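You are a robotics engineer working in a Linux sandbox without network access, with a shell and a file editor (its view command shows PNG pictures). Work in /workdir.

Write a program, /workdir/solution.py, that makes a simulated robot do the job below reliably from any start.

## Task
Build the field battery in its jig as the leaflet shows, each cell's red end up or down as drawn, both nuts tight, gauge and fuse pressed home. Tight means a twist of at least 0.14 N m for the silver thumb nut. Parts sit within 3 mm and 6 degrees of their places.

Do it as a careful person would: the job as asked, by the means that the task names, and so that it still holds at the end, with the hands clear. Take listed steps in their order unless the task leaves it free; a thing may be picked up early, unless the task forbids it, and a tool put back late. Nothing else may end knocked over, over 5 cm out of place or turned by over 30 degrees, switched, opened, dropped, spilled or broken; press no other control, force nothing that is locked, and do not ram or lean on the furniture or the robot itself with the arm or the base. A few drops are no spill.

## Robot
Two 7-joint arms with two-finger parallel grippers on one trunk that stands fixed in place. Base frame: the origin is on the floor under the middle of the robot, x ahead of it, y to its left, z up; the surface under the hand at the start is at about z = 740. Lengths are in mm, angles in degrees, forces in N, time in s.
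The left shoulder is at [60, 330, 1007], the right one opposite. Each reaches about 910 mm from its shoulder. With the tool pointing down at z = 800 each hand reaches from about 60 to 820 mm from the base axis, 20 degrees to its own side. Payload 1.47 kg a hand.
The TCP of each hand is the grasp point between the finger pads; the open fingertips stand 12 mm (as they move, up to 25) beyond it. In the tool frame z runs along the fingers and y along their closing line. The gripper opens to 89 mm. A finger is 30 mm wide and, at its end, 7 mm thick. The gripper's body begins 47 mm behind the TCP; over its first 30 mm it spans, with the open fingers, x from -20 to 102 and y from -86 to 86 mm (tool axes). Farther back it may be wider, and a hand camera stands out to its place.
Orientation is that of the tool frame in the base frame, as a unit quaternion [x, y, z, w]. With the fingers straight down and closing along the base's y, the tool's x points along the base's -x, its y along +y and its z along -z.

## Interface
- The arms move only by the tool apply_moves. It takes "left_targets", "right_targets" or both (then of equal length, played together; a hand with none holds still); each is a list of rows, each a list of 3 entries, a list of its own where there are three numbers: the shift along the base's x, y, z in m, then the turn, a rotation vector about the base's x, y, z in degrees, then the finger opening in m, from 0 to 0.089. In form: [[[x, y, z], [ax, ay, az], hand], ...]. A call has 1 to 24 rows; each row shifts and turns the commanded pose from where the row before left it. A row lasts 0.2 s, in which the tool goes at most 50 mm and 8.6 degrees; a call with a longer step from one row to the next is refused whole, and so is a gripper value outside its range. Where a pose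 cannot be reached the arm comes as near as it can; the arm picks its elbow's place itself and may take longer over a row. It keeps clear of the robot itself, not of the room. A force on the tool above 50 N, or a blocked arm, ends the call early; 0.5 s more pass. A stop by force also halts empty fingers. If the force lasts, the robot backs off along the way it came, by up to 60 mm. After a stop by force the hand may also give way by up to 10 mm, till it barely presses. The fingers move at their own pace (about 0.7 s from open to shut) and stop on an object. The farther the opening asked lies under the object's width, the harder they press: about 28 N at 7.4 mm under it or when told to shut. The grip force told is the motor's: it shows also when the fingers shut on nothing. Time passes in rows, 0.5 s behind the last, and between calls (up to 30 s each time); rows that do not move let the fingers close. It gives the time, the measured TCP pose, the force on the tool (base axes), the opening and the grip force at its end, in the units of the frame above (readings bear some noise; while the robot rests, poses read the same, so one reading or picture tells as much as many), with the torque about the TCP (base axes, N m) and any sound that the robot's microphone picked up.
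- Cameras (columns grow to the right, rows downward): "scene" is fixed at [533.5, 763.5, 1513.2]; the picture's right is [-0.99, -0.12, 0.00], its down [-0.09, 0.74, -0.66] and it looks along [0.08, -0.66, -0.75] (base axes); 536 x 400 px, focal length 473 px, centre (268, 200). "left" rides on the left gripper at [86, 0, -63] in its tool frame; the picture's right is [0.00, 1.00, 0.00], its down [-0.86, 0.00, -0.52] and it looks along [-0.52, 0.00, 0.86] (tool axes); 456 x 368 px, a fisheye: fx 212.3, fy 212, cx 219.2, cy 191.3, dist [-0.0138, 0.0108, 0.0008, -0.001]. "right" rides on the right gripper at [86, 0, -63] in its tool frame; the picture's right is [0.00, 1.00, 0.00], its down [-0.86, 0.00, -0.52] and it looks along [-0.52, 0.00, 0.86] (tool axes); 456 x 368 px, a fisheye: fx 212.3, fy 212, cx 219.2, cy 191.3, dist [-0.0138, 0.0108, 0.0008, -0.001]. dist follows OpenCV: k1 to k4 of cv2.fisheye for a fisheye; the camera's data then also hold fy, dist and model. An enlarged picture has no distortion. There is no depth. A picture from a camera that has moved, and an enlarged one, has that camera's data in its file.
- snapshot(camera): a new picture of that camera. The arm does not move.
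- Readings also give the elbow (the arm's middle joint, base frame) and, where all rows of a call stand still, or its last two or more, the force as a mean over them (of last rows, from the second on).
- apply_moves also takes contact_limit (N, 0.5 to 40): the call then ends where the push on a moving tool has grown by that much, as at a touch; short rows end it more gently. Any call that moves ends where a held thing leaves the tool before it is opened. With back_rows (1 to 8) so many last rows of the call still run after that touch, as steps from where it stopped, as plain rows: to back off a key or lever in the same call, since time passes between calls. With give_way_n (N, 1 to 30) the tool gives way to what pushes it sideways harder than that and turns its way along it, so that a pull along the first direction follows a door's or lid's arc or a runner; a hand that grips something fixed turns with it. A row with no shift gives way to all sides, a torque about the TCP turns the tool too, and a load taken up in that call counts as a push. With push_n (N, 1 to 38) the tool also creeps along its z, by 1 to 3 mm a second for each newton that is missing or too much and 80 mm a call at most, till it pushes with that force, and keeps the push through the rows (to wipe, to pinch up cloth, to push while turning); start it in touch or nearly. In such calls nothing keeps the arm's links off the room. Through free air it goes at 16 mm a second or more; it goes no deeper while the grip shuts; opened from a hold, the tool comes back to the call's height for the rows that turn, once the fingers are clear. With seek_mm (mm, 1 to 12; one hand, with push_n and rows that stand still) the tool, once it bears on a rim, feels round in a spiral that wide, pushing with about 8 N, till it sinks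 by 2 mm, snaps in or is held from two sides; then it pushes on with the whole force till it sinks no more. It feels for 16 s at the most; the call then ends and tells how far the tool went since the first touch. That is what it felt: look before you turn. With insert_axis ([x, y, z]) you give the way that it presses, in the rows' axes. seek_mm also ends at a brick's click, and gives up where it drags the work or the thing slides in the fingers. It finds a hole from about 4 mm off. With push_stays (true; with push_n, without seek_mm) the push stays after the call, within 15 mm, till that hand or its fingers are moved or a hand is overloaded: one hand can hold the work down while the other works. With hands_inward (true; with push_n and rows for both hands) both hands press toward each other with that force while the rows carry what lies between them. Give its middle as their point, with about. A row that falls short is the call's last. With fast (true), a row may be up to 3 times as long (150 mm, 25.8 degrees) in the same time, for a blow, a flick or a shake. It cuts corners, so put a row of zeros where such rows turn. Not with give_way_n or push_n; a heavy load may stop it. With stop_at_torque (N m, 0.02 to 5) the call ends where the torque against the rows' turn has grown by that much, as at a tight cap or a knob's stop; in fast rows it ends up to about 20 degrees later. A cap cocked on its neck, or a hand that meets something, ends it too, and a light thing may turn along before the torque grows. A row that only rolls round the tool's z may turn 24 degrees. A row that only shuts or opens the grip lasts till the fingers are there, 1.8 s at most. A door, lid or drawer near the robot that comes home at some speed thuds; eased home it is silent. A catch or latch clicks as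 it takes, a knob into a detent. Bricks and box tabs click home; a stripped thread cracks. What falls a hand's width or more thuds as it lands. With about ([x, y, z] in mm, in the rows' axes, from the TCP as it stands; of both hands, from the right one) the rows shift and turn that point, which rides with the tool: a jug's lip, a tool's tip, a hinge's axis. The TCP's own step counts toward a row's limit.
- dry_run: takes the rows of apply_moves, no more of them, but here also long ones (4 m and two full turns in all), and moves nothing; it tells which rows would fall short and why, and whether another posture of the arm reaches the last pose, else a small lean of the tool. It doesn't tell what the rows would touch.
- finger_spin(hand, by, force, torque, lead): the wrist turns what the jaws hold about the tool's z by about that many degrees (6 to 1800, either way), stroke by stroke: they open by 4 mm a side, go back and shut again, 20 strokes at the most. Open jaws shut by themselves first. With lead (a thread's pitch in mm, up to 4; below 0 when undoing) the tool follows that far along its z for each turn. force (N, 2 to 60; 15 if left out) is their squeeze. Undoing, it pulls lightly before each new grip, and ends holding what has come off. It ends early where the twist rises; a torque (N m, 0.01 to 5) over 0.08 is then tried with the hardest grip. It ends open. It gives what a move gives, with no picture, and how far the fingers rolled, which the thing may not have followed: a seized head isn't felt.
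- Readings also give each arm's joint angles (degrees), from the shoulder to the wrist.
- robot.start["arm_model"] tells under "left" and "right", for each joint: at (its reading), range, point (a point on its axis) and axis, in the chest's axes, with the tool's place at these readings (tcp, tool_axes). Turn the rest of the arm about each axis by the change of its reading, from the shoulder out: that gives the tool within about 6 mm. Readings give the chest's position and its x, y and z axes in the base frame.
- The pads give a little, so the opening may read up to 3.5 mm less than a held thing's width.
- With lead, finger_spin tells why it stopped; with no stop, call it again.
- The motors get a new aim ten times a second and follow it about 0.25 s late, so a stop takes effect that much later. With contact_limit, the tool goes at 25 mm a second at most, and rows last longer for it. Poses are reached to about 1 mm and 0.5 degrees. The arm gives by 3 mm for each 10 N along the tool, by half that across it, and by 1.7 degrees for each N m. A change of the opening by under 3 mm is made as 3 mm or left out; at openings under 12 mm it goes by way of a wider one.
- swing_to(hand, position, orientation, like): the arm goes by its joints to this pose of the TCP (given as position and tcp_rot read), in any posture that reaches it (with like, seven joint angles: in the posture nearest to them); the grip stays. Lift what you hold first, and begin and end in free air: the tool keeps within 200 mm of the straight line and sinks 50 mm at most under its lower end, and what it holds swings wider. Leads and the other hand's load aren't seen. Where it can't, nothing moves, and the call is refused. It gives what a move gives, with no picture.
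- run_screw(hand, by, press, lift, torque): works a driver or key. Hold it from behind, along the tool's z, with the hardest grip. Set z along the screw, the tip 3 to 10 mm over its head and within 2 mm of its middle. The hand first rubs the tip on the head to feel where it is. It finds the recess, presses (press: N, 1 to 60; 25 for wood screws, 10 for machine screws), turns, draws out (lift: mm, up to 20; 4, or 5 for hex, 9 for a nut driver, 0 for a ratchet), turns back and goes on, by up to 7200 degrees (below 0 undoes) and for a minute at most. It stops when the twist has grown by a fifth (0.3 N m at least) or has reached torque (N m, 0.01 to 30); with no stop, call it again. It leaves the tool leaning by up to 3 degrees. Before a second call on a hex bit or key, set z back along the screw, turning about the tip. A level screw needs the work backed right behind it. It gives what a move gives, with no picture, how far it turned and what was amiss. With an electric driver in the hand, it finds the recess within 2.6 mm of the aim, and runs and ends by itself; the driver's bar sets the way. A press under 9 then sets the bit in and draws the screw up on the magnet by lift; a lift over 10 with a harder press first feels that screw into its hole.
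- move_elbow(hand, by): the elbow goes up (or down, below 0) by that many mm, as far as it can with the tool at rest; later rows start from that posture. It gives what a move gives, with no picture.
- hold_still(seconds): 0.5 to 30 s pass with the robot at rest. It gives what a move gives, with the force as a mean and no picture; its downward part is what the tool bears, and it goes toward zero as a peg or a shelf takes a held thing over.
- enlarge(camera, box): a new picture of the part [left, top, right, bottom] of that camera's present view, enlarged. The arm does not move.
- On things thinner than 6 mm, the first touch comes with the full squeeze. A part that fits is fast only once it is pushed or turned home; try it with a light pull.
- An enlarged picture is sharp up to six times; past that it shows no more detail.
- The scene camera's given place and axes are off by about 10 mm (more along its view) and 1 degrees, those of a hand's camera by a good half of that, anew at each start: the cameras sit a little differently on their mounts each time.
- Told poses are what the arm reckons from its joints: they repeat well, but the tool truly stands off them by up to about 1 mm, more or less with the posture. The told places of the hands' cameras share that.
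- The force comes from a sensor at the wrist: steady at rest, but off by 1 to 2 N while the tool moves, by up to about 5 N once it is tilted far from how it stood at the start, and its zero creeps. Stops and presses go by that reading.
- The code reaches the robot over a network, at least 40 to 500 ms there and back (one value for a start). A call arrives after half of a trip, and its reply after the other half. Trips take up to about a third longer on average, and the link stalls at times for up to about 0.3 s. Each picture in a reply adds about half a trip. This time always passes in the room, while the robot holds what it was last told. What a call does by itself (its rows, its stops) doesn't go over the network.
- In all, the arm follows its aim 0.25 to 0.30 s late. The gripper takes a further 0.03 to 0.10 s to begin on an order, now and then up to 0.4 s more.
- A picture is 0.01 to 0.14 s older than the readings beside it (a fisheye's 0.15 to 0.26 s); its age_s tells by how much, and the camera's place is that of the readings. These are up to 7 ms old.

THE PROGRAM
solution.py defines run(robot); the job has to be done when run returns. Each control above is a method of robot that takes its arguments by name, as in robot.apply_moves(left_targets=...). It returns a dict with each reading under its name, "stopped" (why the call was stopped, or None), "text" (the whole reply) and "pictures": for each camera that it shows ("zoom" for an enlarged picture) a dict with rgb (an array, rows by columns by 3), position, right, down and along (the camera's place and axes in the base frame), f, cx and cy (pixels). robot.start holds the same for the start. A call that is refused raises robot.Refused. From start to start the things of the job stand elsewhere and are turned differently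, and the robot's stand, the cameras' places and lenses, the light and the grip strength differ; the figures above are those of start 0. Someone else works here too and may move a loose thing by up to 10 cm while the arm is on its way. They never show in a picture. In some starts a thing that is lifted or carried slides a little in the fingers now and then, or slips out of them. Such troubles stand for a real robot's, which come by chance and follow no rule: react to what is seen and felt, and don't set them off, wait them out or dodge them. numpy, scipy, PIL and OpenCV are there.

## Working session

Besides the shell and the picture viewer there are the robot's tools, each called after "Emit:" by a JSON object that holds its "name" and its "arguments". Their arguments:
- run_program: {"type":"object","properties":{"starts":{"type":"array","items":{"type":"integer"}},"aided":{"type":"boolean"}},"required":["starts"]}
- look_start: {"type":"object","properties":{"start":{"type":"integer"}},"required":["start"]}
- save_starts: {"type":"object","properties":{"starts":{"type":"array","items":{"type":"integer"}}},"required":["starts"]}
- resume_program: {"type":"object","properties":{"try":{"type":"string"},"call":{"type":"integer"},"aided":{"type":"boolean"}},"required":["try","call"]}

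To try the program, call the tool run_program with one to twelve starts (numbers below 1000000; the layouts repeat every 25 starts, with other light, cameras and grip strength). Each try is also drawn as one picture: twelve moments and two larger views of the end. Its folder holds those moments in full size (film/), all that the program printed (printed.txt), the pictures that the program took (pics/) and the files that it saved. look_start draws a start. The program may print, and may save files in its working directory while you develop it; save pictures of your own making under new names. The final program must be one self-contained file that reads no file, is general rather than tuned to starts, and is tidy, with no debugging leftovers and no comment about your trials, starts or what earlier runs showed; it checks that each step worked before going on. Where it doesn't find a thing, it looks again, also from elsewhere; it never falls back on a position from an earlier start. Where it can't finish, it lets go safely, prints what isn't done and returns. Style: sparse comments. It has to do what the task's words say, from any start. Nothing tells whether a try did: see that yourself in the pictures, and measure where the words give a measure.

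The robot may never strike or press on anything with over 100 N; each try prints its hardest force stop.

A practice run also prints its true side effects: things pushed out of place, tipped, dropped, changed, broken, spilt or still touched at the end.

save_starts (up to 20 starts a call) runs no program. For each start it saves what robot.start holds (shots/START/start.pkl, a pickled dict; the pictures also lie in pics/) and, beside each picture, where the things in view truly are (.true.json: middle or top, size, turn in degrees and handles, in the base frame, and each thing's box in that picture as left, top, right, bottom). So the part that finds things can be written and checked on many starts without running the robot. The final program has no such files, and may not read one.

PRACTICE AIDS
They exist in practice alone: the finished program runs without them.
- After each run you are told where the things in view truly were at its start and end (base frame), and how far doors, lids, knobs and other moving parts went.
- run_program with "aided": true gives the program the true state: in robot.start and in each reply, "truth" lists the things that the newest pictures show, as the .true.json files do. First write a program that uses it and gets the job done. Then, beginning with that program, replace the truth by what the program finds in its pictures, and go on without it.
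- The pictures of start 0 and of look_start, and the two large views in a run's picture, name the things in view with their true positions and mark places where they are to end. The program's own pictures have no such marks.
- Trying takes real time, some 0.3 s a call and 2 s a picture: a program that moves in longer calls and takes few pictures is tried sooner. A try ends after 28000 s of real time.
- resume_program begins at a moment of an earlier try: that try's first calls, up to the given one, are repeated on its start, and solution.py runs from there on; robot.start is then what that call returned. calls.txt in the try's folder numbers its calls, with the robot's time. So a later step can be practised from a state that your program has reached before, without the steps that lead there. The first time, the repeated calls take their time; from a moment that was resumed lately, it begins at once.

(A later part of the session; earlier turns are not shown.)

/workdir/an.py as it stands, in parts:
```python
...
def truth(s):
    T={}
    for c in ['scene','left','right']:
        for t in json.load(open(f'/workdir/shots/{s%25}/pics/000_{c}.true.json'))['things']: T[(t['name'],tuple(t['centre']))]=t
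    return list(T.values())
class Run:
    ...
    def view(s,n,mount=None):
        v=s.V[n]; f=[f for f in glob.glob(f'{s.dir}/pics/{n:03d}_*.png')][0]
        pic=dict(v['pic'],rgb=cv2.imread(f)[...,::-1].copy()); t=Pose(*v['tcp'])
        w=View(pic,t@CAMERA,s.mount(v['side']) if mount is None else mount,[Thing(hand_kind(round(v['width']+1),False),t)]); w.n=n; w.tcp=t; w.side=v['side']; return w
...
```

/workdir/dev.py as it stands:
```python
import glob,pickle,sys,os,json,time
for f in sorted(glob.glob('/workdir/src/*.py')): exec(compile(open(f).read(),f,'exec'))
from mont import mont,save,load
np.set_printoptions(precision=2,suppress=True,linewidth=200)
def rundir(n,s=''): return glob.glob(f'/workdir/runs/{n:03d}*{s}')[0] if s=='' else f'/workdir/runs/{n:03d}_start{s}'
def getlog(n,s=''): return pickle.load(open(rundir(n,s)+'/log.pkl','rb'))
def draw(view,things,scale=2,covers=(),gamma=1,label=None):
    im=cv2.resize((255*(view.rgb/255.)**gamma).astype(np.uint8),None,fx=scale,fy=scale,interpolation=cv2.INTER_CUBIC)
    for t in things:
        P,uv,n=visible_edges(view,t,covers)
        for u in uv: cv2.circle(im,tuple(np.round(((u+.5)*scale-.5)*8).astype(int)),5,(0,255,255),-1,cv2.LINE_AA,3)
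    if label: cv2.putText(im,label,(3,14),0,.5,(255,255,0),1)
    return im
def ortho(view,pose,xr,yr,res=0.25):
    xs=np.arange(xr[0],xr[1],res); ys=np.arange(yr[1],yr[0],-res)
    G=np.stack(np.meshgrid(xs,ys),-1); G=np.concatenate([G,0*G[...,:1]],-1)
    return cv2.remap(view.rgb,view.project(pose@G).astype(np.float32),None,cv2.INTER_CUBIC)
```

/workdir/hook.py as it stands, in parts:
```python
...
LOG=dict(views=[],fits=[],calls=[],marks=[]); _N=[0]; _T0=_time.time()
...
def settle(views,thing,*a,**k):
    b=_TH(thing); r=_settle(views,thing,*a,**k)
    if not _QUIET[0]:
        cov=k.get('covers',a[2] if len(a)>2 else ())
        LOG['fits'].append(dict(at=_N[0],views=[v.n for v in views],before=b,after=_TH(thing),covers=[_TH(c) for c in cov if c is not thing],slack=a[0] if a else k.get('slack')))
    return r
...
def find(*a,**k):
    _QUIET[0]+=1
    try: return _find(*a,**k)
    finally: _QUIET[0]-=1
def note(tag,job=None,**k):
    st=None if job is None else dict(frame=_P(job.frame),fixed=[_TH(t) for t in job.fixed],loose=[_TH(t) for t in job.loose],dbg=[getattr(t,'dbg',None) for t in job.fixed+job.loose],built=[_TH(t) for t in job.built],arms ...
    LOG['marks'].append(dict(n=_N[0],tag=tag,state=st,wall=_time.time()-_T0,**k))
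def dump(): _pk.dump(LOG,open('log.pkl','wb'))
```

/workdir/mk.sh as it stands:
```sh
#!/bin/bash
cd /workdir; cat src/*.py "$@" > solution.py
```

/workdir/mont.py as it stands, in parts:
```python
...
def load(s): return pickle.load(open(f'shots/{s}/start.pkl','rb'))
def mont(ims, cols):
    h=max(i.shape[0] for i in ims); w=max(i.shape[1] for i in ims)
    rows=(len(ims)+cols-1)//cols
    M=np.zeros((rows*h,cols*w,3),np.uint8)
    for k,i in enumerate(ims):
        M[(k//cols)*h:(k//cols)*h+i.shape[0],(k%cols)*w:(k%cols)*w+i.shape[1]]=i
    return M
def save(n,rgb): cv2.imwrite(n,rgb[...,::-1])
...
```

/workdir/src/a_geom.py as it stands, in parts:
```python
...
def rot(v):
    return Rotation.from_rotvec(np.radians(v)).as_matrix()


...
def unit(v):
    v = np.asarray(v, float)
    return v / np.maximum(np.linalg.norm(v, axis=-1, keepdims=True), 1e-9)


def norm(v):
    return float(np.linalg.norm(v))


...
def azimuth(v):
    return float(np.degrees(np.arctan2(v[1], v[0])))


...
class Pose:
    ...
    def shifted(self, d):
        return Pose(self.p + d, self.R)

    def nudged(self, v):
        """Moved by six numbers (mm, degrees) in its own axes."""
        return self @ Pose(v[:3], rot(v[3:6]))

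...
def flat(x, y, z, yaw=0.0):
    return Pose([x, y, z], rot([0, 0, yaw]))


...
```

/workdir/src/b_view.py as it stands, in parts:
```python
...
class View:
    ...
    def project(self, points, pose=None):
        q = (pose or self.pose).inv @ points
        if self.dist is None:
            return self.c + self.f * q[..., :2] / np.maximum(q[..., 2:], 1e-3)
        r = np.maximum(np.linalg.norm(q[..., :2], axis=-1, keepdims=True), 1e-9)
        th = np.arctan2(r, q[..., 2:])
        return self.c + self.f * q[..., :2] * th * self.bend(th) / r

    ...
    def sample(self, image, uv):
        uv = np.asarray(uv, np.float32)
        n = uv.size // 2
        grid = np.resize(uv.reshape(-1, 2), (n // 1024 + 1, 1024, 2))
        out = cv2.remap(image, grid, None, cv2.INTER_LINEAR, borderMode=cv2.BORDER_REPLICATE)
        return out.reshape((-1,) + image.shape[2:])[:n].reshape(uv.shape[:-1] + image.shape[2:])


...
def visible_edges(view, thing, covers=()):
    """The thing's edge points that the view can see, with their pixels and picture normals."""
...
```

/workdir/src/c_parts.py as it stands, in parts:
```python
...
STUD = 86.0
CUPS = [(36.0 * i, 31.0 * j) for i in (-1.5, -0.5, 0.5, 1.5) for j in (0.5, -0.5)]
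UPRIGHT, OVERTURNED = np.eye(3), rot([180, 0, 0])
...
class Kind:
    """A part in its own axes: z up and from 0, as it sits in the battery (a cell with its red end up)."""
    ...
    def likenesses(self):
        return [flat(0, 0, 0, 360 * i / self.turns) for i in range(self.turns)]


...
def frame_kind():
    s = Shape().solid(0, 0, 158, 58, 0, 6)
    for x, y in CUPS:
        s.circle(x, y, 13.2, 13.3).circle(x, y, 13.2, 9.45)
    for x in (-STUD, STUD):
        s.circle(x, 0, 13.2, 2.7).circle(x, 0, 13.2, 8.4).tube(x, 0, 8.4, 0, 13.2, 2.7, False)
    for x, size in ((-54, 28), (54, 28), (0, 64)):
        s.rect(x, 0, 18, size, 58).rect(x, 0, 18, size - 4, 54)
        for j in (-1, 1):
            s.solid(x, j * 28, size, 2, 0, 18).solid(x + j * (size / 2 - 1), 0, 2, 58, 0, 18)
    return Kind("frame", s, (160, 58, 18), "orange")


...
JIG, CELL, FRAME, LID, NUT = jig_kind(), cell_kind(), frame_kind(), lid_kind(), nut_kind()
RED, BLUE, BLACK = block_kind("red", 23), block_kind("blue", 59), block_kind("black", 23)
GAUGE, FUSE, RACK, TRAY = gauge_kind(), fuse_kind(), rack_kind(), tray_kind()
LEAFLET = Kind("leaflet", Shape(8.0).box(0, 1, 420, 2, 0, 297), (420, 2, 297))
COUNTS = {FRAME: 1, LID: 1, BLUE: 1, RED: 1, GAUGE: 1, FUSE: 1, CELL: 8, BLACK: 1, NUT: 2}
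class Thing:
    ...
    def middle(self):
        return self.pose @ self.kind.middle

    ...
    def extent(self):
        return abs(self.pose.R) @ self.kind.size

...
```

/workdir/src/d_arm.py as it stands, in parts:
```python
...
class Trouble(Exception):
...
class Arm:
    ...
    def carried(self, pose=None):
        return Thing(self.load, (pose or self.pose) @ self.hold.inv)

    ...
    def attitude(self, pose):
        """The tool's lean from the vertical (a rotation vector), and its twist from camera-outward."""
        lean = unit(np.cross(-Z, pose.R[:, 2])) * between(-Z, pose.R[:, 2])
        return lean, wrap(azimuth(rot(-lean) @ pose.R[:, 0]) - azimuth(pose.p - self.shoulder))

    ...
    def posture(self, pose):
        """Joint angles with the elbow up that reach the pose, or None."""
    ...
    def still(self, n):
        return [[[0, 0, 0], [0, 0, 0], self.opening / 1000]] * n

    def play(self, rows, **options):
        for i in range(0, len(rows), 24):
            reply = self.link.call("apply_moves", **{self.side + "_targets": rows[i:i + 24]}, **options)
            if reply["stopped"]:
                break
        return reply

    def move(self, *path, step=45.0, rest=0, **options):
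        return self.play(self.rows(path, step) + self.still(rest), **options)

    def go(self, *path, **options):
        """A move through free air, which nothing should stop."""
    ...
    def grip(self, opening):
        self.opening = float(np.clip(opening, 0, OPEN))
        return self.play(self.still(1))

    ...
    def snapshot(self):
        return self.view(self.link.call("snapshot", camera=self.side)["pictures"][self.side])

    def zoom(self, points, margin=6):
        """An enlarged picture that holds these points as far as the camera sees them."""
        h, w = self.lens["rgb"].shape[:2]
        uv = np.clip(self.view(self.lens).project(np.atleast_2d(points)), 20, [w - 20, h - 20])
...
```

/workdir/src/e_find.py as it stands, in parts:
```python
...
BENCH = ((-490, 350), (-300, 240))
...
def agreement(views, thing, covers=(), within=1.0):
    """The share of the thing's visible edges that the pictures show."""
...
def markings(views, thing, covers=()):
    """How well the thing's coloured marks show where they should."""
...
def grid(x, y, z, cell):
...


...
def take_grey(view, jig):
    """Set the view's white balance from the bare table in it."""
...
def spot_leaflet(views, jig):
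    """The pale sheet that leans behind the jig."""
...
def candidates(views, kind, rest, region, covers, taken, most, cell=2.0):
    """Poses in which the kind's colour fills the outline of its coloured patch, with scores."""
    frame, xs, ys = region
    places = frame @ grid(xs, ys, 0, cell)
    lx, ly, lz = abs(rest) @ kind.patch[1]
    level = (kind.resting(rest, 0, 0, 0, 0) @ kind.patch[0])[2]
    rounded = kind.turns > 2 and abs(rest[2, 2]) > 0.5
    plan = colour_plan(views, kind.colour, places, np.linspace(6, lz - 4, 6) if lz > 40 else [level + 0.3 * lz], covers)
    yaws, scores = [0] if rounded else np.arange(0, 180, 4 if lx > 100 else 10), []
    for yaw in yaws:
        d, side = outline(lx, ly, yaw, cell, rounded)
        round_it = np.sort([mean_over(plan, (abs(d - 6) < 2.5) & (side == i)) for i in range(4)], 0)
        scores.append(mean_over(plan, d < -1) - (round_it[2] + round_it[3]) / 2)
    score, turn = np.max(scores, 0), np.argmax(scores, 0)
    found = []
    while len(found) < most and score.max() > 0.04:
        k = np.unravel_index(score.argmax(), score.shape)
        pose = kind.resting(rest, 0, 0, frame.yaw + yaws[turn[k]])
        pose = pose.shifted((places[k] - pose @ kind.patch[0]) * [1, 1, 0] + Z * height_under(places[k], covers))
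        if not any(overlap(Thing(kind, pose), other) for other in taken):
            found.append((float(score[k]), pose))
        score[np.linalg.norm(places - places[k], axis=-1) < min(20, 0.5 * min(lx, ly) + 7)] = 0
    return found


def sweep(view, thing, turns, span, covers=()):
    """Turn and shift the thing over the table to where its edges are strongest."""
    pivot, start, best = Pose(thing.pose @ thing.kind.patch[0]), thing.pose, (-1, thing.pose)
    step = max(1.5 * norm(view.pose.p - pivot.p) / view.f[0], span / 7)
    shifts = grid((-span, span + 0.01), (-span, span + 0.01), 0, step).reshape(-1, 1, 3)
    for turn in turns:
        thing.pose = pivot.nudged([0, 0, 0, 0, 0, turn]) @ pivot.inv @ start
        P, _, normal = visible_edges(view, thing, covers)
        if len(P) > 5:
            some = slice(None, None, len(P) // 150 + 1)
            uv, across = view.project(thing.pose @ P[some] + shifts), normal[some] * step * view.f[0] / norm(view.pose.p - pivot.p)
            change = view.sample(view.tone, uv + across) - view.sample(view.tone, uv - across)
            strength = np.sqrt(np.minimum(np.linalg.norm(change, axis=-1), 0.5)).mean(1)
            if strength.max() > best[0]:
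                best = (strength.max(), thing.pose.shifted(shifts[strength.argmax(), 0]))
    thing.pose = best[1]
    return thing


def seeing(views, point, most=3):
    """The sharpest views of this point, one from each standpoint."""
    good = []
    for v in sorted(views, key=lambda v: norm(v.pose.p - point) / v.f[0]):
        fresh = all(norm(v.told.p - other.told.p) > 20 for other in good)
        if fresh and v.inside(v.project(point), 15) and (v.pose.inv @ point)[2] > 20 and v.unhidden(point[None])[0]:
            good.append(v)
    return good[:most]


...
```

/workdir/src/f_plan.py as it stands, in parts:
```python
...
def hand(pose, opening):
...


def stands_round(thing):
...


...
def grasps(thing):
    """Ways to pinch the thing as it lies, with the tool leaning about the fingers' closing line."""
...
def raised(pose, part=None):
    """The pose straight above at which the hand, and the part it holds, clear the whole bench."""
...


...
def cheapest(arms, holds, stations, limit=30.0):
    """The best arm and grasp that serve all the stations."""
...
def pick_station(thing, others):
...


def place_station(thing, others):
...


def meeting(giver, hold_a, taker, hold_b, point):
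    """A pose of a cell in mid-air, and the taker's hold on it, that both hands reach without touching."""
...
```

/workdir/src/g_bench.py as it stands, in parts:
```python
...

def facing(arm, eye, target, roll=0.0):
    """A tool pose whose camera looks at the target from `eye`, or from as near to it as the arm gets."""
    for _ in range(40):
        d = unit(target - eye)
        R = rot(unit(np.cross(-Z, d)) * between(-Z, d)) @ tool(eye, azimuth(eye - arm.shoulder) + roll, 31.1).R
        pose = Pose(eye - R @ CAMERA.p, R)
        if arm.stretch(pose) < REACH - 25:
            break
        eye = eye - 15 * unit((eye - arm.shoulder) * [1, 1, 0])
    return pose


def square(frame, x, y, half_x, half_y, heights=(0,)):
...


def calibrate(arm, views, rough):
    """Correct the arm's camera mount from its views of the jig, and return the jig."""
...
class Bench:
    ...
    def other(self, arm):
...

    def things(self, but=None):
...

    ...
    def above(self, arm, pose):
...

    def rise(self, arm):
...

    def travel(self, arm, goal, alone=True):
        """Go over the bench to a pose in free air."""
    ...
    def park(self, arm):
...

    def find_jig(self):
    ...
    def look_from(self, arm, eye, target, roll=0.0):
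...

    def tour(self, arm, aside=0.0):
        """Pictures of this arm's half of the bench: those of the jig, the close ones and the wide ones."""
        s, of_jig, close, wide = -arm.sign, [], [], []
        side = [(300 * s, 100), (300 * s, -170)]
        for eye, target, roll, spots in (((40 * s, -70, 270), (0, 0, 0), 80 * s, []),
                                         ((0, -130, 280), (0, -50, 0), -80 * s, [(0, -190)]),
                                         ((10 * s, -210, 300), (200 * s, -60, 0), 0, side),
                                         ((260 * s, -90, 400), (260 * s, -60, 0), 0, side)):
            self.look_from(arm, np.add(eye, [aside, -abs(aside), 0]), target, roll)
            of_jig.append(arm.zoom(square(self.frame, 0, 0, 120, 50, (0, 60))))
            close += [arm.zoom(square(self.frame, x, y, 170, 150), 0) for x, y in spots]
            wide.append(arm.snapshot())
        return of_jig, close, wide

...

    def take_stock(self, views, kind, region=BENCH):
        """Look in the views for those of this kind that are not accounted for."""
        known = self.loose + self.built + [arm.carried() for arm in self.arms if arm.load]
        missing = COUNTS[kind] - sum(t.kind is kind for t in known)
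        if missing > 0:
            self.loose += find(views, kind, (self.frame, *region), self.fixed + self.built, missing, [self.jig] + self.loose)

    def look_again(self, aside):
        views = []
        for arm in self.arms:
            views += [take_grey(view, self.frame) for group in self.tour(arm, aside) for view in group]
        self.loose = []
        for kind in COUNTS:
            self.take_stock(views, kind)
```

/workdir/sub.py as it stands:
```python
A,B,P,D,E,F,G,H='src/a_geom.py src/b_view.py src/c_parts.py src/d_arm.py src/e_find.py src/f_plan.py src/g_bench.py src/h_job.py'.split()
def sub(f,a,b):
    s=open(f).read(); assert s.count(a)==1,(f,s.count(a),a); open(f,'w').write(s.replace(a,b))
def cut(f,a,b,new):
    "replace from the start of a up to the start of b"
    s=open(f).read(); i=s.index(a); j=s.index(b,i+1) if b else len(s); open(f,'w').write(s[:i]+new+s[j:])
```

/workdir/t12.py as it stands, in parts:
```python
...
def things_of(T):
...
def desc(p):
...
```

View /workdir/v/z.png

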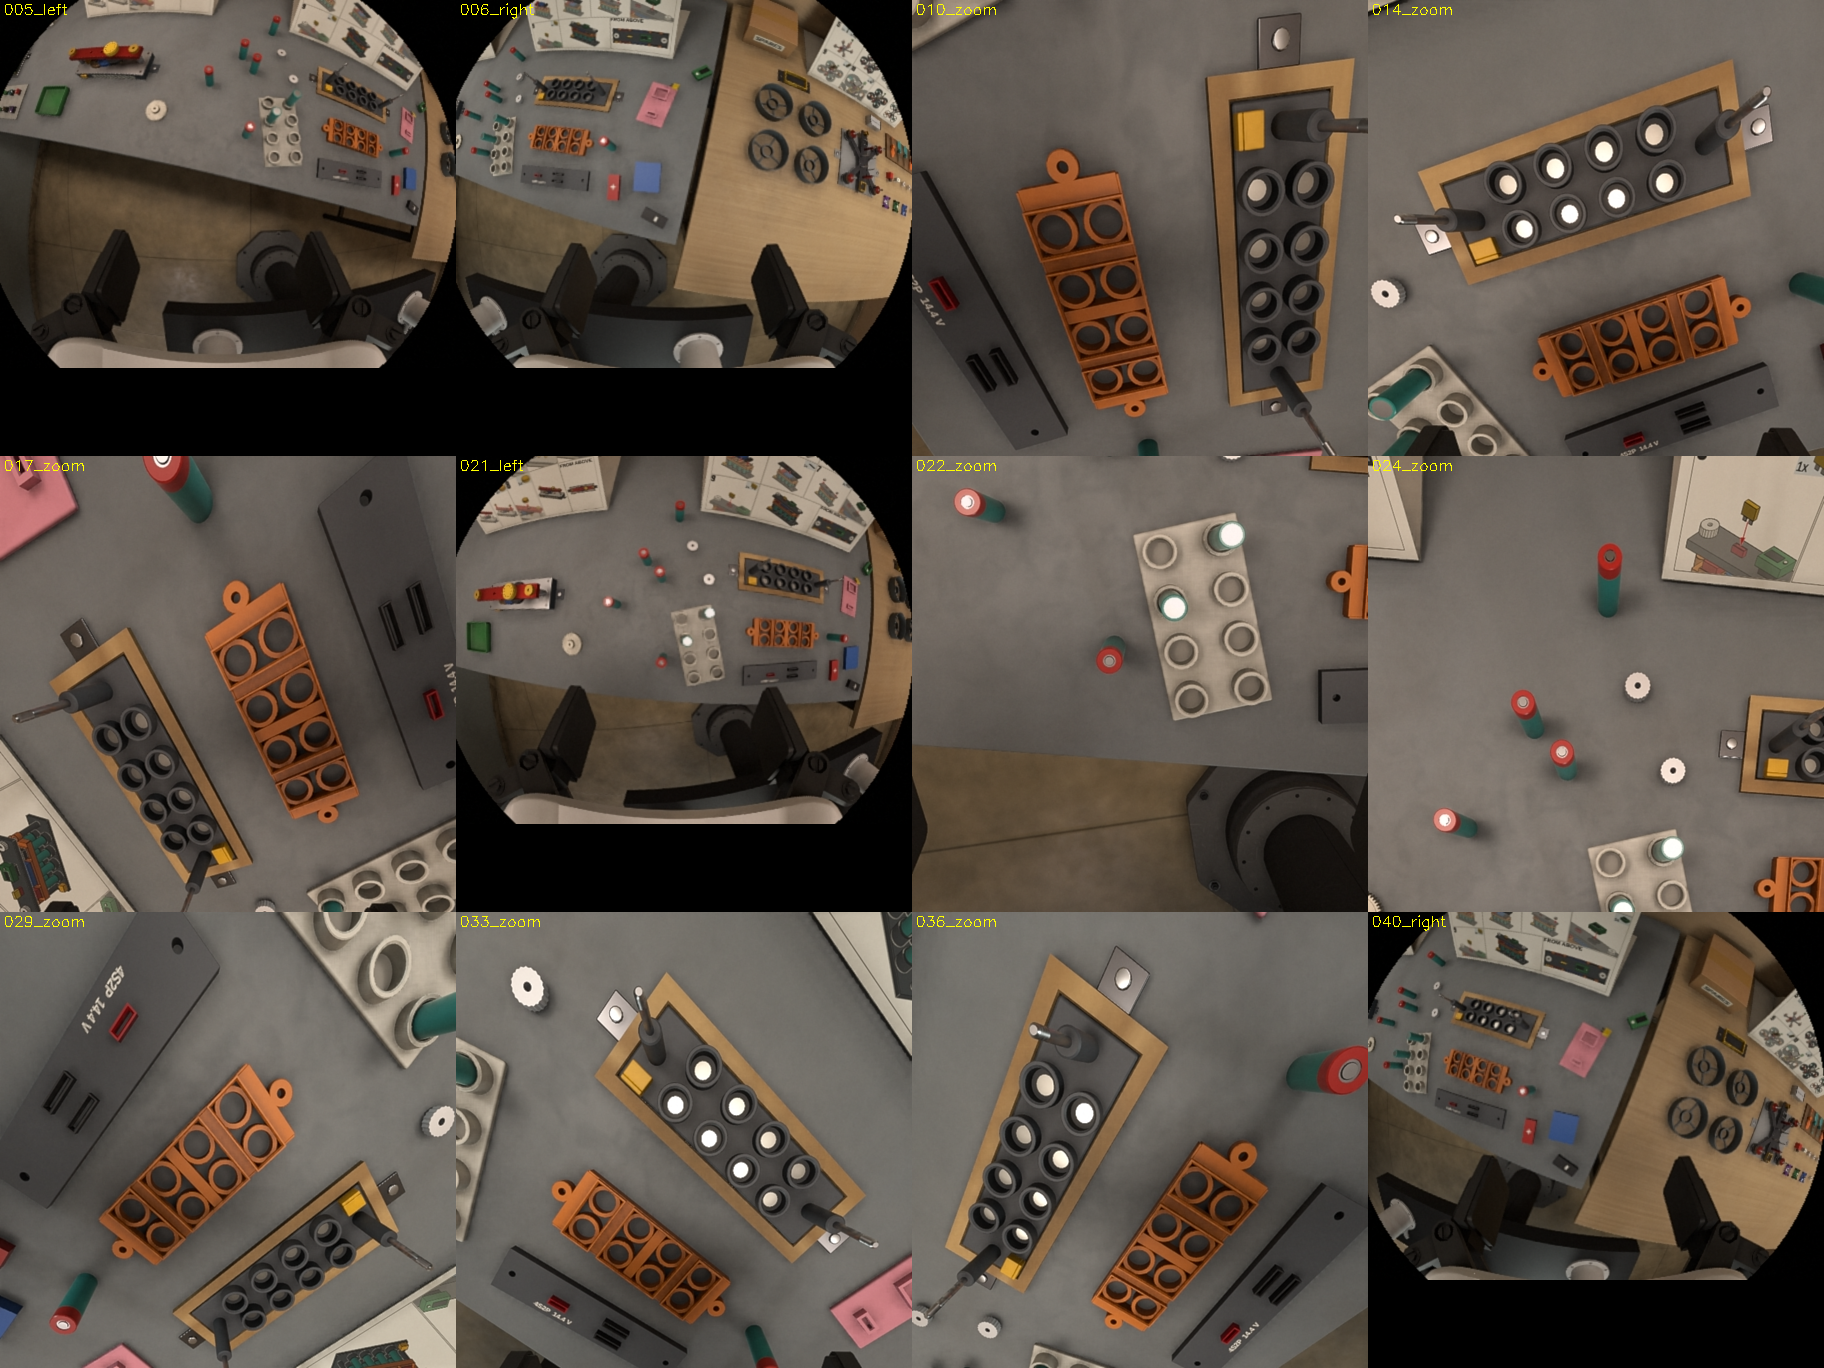

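```bash
cd /workdir && ls runs/011_start0/pics/*.png | xargs -n1 basename | tr '\n' ' '; head -5 runs/011_start0/calls.txt | cut -c1-200; python -c "
from an import *
print(list(Run(11,0).V))"
```

```text
000_left.png 000_right.png 000_scene.png 004_right.png 008_left.png 013_zoom.png 014_right.png 018_zoom.png 019_zoom.png 020_right.png 023_zoom.png 024_zoom.png 025_zoom.png 026_right.png 028_zoom.png 029_zoom.png 030_zoom.png 031_right.png 037_zoom.png 038_left.png 042_zoom.png 043_zoom.png 044_left.png 047_zoom.png 048_zoom.png 049_zoom.png 050_left.png 052_zoom.png 053_zoom.png 054_zoom.png 055_left.png 058_zoom.png 059_zoom.png 1 3.8 s swing_to
2 5.1 s apply_moves
3 5.2 s snapshot
4 11.3 s swing_to
5 12.6 s apply_moves
[3, 6, 9, 10, 13, 14, 15, 17, 18, 19, 20, 22, 23, 24, 25, 29, 30, 33, 34, 35, 37, 38, 39, 40, 42, 43, 44, 45, 47, 48]
```

```bash
cd /workdir && python - <<'EOF'
from sub import *
sub('an.py',"v=s.V[n]; f=[f for f in glob.glob(f'{s.dir}/pics/{n:03d}_*.png')][0]","v=s.V[n]; f=sorted((f for f in glob.glob(f'{s.dir}/pics/*.png') if '/000_' not in f),key=lambda f:int(f.split('/')[-1].split('_')[0]))[::-1][list(s.V)[::-1].index(n)]")
EOF
cat > t.py <<'EOF'
from an import *
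ims=[]
for s in (0,3,11):
    r=Run(11,s); ims+=[r.view(n).rgb for n in list(r.V)[-2:]]
save('v/z.png',mont(ims[::2]+ims[1::2],3))
r=Run(11,0); ims=[cv2.resize(r.view(n).rgb,None,fx=.7,fy=.7,interpolation=cv2.INTER_AREA) for n in list(r.V)[2:-2] if r.V[n]['pic'].get('model')!='fisheye']
save('v/y.png',mont(ims,6))
EOF
python t.py
```

```text
(no output)
```

View /workdir/v/z.png

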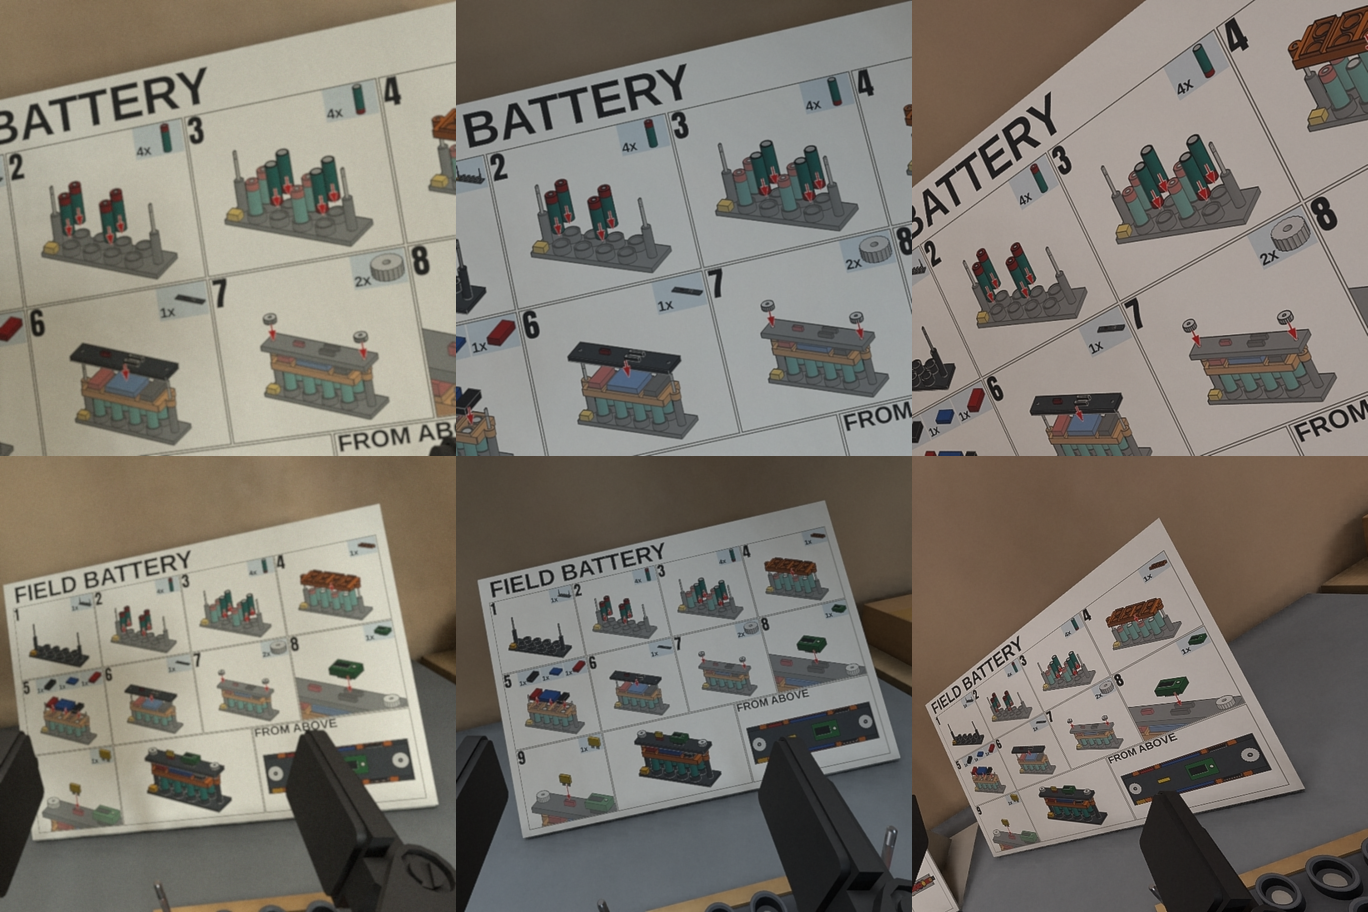

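View /workdir/v/y.png

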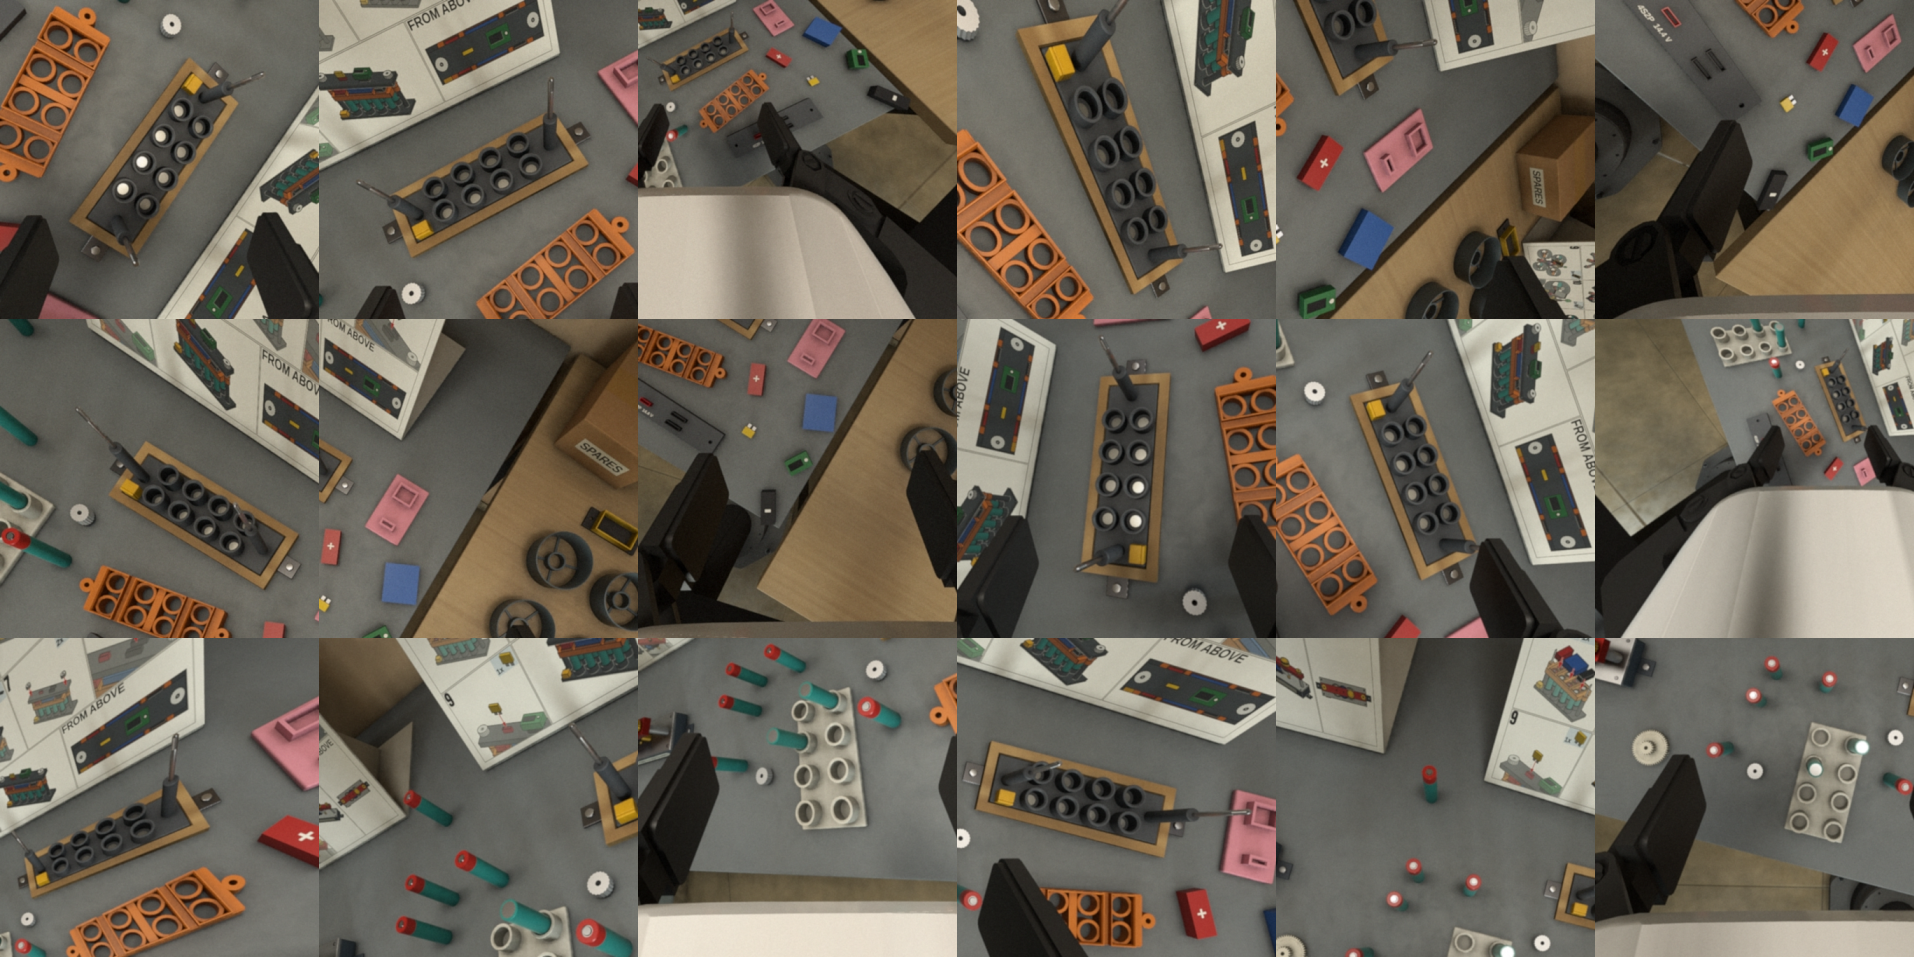

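```bash
cd /workdir && python - <<'EOF'
from sub import *
sub(G,'azimuth(eye - arm.shoulder) + roll, 31.1).R','azimuth(eye - arm.shoulder) + roll, 20).R')
cut(G,'    def tour(self','    def take_stock','''    def jig_views(self, arm):
        views = []
        for x, y, roll in ((-50, -60, 80), (0, -110, -80), (110, -130, 0), (-130, -110, 0)):
            self.look_from(arm, (x * arm.sign, y, 270), (0, 0, 0), -roll * arm.sign)
            views.append(arm.zoom(square(self.frame, 0, 0, 120, 50, (0, 60))))
        return views

    def bench_views(self, arm, aside=0.0, near=None):
        """Pictures of this arm's side of the bench (or of its spots near a point), each from above and aslant."""
        views = []
        for x, y in SPOTS[arm.side]:
            if near is None or np.all(abs(self.frame.inv @ near - [x, y, 0])[:2] < 260):
                for eye in ((x + aside, y - 70, 340), (x + 190 * arm.sign + aside, y - 130 + aside, 300)):
                    self.look_from(arm, eye, (x, y, 0))
                    views.append(take_grey(arm.zoom(square(self.frame, x, y, 150, 125), 0), self.frame))
        return views

    def survey(self):
        self.find_jig()
        views, wide, jigs = [], [], []
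        for arm in self.arms:
            of_jig = self.jig_views(arm)
            wide.append(arm.snapshot())
            jigs.append(calibrate(arm, of_jig, self.frame))
            views += of_jig + self.bench_views(arm)
        self.frame = jigs[min(range(2), key=lambda i: norm(self.arms[i].shoulder - self.frame.p))].pose
        for view in views + wide:
            take_grey(view, self.frame)
        self.jig = max((Thing(JIG, self.frame @ turn) for turn in JIG.likenesses()), key=lambda jig: markings(views, jig))
        self.fixed = [self.jig, spot_leaflet(wide, self.frame)]
        for kind in (RACK, TRAY):
            self.fixed += find(views, kind, (self.frame, *BENCH), self.fixed, 1, [self.jig])
        for kind in COUNTS:
            self.take_stock(views, kind)

''')
cut(G,'    def look_again',None,'''    def look_again(self, aside):
        views = [view for arm in self.arms for view in self.bench_views(arm, aside)]
        self.loose = []
        for kind in COUNTS:
            self.take_stock(views, kind)
''')
sub(G,'def facing(','''SPOTS = {"right": ((0, -180), (220, -160), (220, 80)), "left": ((-210, -170), (-380, -110), (-290, 90))}


def facing(''')
sub(E,'''if lz > 40 else [level + 0.3 * lz], covers)''','''if lz > 40 else [level + 0.3 * lz],
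                       [c for c in covers if c.kind not in (RACK, TRAY)])''')
cut(E,'def sweep','def seeing','''def sweep(view, thing, turns, span, covers=(), axes=UPRIGHT):
    """Turn the thing about the last of the axes and shift it along the others, to where its edges are strongest."""
    pivot, start, best = Pose(thing.pose @ thing.kind.patch[0], axes), thing.pose, (-1, thing.pose)
    pixel = norm(view.pose.p - pivot.p) / view.f[0]
    step = max(1.5 * pixel, span / 7)
    shifts = grid((-span, span + 0.01), (-span, span + 0.01), 0, step).reshape(-1, 1, 3) @ axes.T
    for turn in turns:
        thing.pose = pivot.nudged([0, 0, 0, 0, 0, turn]) @ pivot.inv @ start
        P, _, normal = visible_edges(view, thing, covers)
        if len(P) > 5:
            some = slice(None, None, len(P) // 150 + 1)
            uv, across = view.project(thing.pose @ P[some] + shifts), normal[some] * step / pixel
            change = view.sample(view.tone, uv + across) - view.sample(view.tone, uv - across)
            strength = np.sqrt(np.minimum(np.linalg.norm(change, axis=-1), 0.5)).mean(1)
            if strength.max() > best[0]:
                best = (strength.max(), thing.pose.shifted(shifts[strength.argmax(), 0]))
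    thing.pose = best[1]
    return thing


''')
sub(P,'''return Kind("frame", s, (160, 58, 18), "orange")''','''return Kind("frame", s, (160, 58, 18), "orange", marks=[((x, 0, 13.2), "orange") for x in (-91.5, 91.5)])''')
EOF
cat > src/h_job.py <<'EOF'


# ---------------------------------------------------------------- the job

# Each step: the part, its seat in the jig, the part that guides it, and how far above its seat it meets that part.
STEPS = [(CELL, flat(x, y, 8), JIG, 13) for x, y in CUPS[0:2] + CUPS[4:6]]
STEPS += [(CELL, Pose([x, y, 73], OVERTURNED), JIG, 13) for x, y in CUPS[2:4] + CUPS[6:8]]
STEPS += [(FRAME, flat(0, 0, 60), JIG, 48.5)]
STEPS += [(kind, flat(x, 0, 73), FRAME, 5) for kind, x in ((RED, -54), (BLUE, 0), (BLACK, 54))]
STEPS += [(LID, flat(0, 0, 87), JIG, 21.5)]
STEPS += [(NUT, flat(x, 0, 96), LID, 12.5) for x in (-STUD, STUD)]
STEPS += [(GAUGE, flat(22, 0, 98.3), LID, 6.5), (FUSE, flat(-36, 0, 97.1), LID, 7)]


class Job(Bench):
    def route(self, thing, goal):
        """One plan that takes the thing to the goal, or two that meet in mid-air."""
        others = self.things(but=thing)
        pick, place = pick_station(thing, others), place_station(goal, others)
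        if thing.pose.R[2, 2] * goal.pose.R[2, 2] > -0.5:
            routes = [[cheapest(self.arms, grasps(thing), [pick, place])]]
        else:
            routes = [[cheapest([arm], grasps(thing), [pick]), cheapest([self.other(arm)], grasps(goal), [place])] for arm in self.arms]
        return min((r for r in routes if all(r)), key=lambda r: sum(plan.cost for plan in r), default=None)

    def choose(self, goal):
        """The loose part that gets to the goal most easily, and its route."""
        for likeness in (1, 0, -1):
            routes = [(thing, self.route(thing, goal)) for thing in self.loose
                      if thing.kind is goal.kind and round(thing.pose.R[2, 2] * goal.pose.R[2, 2]) == likeness]
            routes = [r for r in routes if r[1]]
            if routes:
                return min(routes, key=lambda r: sum(plan.cost for plan in r[1]))
        raise Trouble("no way")

    def sight(self, arm, thing, span):
        """Measure a loose thing again from where the hand now is."""
        view = take_grey(arm.zoom(thing.cloud, 6 + 2 * span), self.frame)
        covers = self.things(but=thing)
        sweep(view, thing, [0] if stands_round(thing) else np.linspace(-span, span, 9), span, covers)
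        settle([view], thing, (5, 5, 0, 0, 0, 5), (6, 4, 3, 2), covers)
        return agreement([view], thing, covers, 1.5)

    def pick(self, plan, thing):
        arm, grasp, stop = plan.arm, plan.grasp, plan.stops[0]
        thing.pose, arm.opening = stop.part, stop.opening
        self.travel(arm, raised(thing.pose @ grasp.hold))
        print("pick", thing.kind.name, arm.side, round(plan.cost, 1), round(self.sight(arm, thing, 7), 2), end=" ")
        pose = thing.pose @ grasp.hold
        clearance = thing.middle[2] + thing.extent[2] / 2 + 8 - hand(pose, stop.opening).bottom
        arm.move(pose.shifted(Z * (clearance + 15)), pose.shifted(Z * clearance), rest=2, contact_limit=6)
        print(round(self.sight(arm, thing, 2.5), 2), end=" ")
        pose = thing.pose @ grasp.hold
        arm.move(pose.shifted(Z * clearance), pose.shifted(Z * 3), contact_limit=6)
        if arm.move(pose, step=1, contact_limit=3)["stopped"]:
            arm.move(arm.pose.shifted(Z * 1.2))
        arm.grip(grasp.width - 10)
        arm.play(arm.still(2))
        if abs(arm.width - grasp.width + 1) > 3:
            raise Trouble(f"the fingers shut to {arm.width} mm on the {thing.kind.name}")
        print(round(self.sight(arm, thing, 1.5), 2), arm.width, end=" ")
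        self.loose.remove(thing)
        arm.load, arm.hold, arm.held_width = thing.kind, thing.pose.inv @ arm.pose, arm.width
        arm.go(arm.pose.shifted(Z * 20), step=10)
        self.rise(arm)

    def hand_over(self, giver, taker, grasp):
        points = [self.frame @ [x, -190, 190] for x in range(-150, 151, 50)]
        found = meeting(giver, giver.hold, taker, grasp.hold, min(points, key=lambda p: abs(p[1])))
        if not found:
            raise Trouble("the hands cannot meet")
        given, taken = found
        self.travel(giver, given @ giver.hold)
        away = unit(given.R[:, 2] * (grasp.hold.p - CELL.middle)[2])
        taker.opening = 34
        self.travel(taker, (taken @ grasp.hold).shifted(110 * away), False)
        cell = Thing(CELL, giver.carried().pose @ given.inv @ taken)
        covers = [hand(giver.pose, giver.width + 1)]

        def measure(span):
            view = taker.zoom(cell.cloud, 6 + 2 * span)
            sweep(view, cell, [0], span, covers, view.pose.R)
            settle([view], cell, (2, 2, 0.5, 1, 1, 0), (8, 6, 4, 3, 2), covers, cell.pose.R)
            print("h", round(agreement([view], cell, covers, 1.5), 2), end=" ")

        for distance, span in ((35, 6), (0, 2)):
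            taker.move((cell.pose @ grasp.hold).shifted(distance * away), rest=2, contact_limit=6)
            measure(span)
        taker.move(cell.pose @ grasp.hold)
        taker.grip(grasp.width - 10)
        if abs(taker.width - grasp.width + 1) > 3:
            raise Trouble("the cell was not taken over")
        giver.load = None
        giver.grip(34)
        giver.play(giver.still(2))
        measure(1.5)
        taker.load, taker.hold, taker.held_width = CELL, cell.pose.inv @ taker.pose, taker.width
        giver.go(giver.pose.shifted(-110 * away), step=20)
        self.park(giver)

    def align(self, arm, guide, seat, height):
        """Bring the held part over its seat by what the camera shows of the part that guides it."""
        held = arm.carried()
        view = arm.zoom(np.r_[held.cloud, square(guide.pose @ seat, 0, 0, 45, 35)])
        covers = [held] + [t for t in self.things() if t.kind is not guide.kind]
        settle([view], guide, (2, 2, 0, 0, 0, 1), (6, 4, 3, 2, 2), covers)
        print("a", round(agreement([view], guide, covers, 1.5), 2), round(agreement([view], held, (), 1.5), 2), end=" ")
        arm.move((guide.pose @ seat @ arm.hold).shifted(Z * height), rest=2, contact_limit=6)

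    def insert(self, arm, stop, guide_kind, entry):
        guide = Thing(guide_kind, next(t.pose for t in self.things() if t.kind is guide_kind))
        seat = guide.pose.inv @ stop.part
        self.travel(arm, self.above(arm, (stop.part @ arm.hold).shifted(Z * (entry + 20))))
        for height in (entry + 4, entry + 3):
            self.align(arm, guide, seat, height)
        home = guide.pose @ seat @ arm.hold
        arm.move(home.shifted(Z * (entry - 4)), step=1, contact_limit=3)
        print("in", round(arm.pose.p[2] - home.p[2], 1), end=" ")
        if arm.pose.p[2] - home.p[2] > entry - 2.5:
            arm.zoom(np.r_[arm.carried().cloud, square(guide.pose @ seat, 0, 0, 45, 35)])
            reply = arm.play(arm.still(2), push_n=8, seek_mm=3, insert_axis=[0, 0, -1])
            print("SEEK", (arm.pose.p - home.p).round(1), end=" ")
        if arm.pose.p[2] - home.p[2] > 4:
            arm.move(arm.pose.shifted(Z * (home.p[2] + 3 - arm.pose.p[2])), step=2.5, contact_limit=6)
        arm.move(arm.pose.shifted(-5 * Z), step=1, contact_limit=4)
        print("end", round(arm.pose.p[2] - home.p[2], 1), arm.force)
        arm.zoom(np.r_[arm.carried().cloud, square(guide.pose @ seat, 0, 0, 45, 35)])
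        self.built.append(Thing(arm.load, stop.part))
        arm.load = None
        arm.grip(stop.opening)
        self.rise(arm)

    def fit(self, kind, seat, guide_kind, entry):
        thing, route = self.choose(Thing(kind, self.jig.pose @ seat))
        first, last = route[0], route[-1]
        self.pick(first, thing)
        if last is not first:
            self.hand_over(first.arm, last.arm, last.grasp)
        self.insert(last.arm, last.stops[-1], guide_kind, entry)
EOF
cat > probe.py <<'EOF'
def run(robot):
    b=Job(robot); LOG['start']={k:v for k,v in robot.start.items() if k!='pictures'}
    try:
        b.survey(); note('survey',b)
        for i,s in enumerate(STEPS[:13]):
            b.fit(*s); note(f'step{i+1}',b); dump()
    except Trouble as e: print('TROUBLE',e)
    finally: dump()
EOF
./mk.sh hook.py probe.py && python -c "import solution" && cat > t.py <<'EOF'
from an import *
import t12
for s in (0,20):
    class R: start=load(s)
    b=Job(R); J=b.frame=flat(707,79 if s==0 else -21,740,-102.7); b.jig=Thing(JIG,J); b.fixed=[b.jig,Thing(LEAFLET,J@Pose([10,132,0],rot([-30,0,0])))]
    b.loose=t12.things_of(truth(s)); t0=time.time()
    for k,seat,g,e in STEPS[:8]:
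        goal=Thing(k,J@seat); t,r=b.choose(goal); b.loose.remove(t); b.built.append(goal); print([t12.desc(p) for p in r],round(time.time()-t0))
        if len(r)>1:
            m=meeting(r[0].arm,r[0].grasp.hold,r[1].arm,r[1].grasp.hold,J@[0,-190,190]); print(m and [(p.arm.attitude(q@p.grasp.hold),p.arm.posture(q@p.grasp.hold)) for p,q in zip(r,m)])
EOF
python t.py
```

```text
['l2.7:t10w2o16>t10w-26o8'] 2
['l2.7:t10w-4o16>t10w4o8'] 3
['l2.0:t20w-5o16>t20w-20o8'] 4
['l1.8:t10w-6o16>t10w10o8'] 4
['l3.8:t20w2o16>t20w-53o8'] 6
['l3.8:t10w7o16>t10w7o4'] 7
['l1.1:t0w7o16', 'r3.2:t20w34o8'] 8
[((array([-86.93, -23.29,   0.  ]), 6.721848484688394), array([-15.74,  17.83,   8.31, 135.83,  95.29,  84.55, -93.88])), ((array([94.8 , -7.24,  0.  ]), -31.5031122648341), array([  5.33,  33.71,  18.1 , 116.03, 109.58,  73.84, -78.67]))]
['l2.8:t40w-2o16', 'r4.6:t20w-43o4'] 9
[((array([-73.6 ,  13.71,   0.  ]), 70.92653631178302), array([-19.58,  28.14,  15.77, 110.41,  62.91,  84.38,  13.46])), ((array([ 73.14, -51.36,   0.  ]), -2.574481203415445), array([ 27.64,  41.9 ,   8.37, 128.91, -21.28, -78.51,  12.3 ]))]
['r2.9:t30w4o16>t30w19o8'] 2
['l2.7:t20w-4o16>t20w12o8'] 3
['l2.4:t30w4o16>t30w2o8'] 3
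['l2.5:t20w8o16>t20w18o8'] 4
['r3.2:t30w4o16>t30w52o8'] 5
['l4.2:t20w4o16>t20w15o4'] 6
['l1.5:t10w-2o16', 'r2.6:t10w41o8'] 7
[((array([-92.18,   8.61,   0.  ]), 10.575027707425193), array([-13.57,  33.59,  19.34, 115.11,  83.44,  84.75, -71.36])), ((array([ 89.92, -36.52,   0.  ]), -12.408730580893092), array([  -2.5 ,   21.48,   17.13,  138.2 ,  124.1 ,   79.86, -120.74]))]
['l2.8:t40w6o16', 'r3.9:t10w-36o4'] 8
[((array([-62.96,  -0.75,   0.  ]), 68.4786073201746), array([  0.47,  14.83,  11.5 , 120.61,  75.59,  60.87,  -1.27])), ((array([ 86.6, -50. ,   0. ]), 24.051708645511297), array([-14.48,  59.76,  35.13, 130.3 , -53.35, -78.37, -21.15]))]
```

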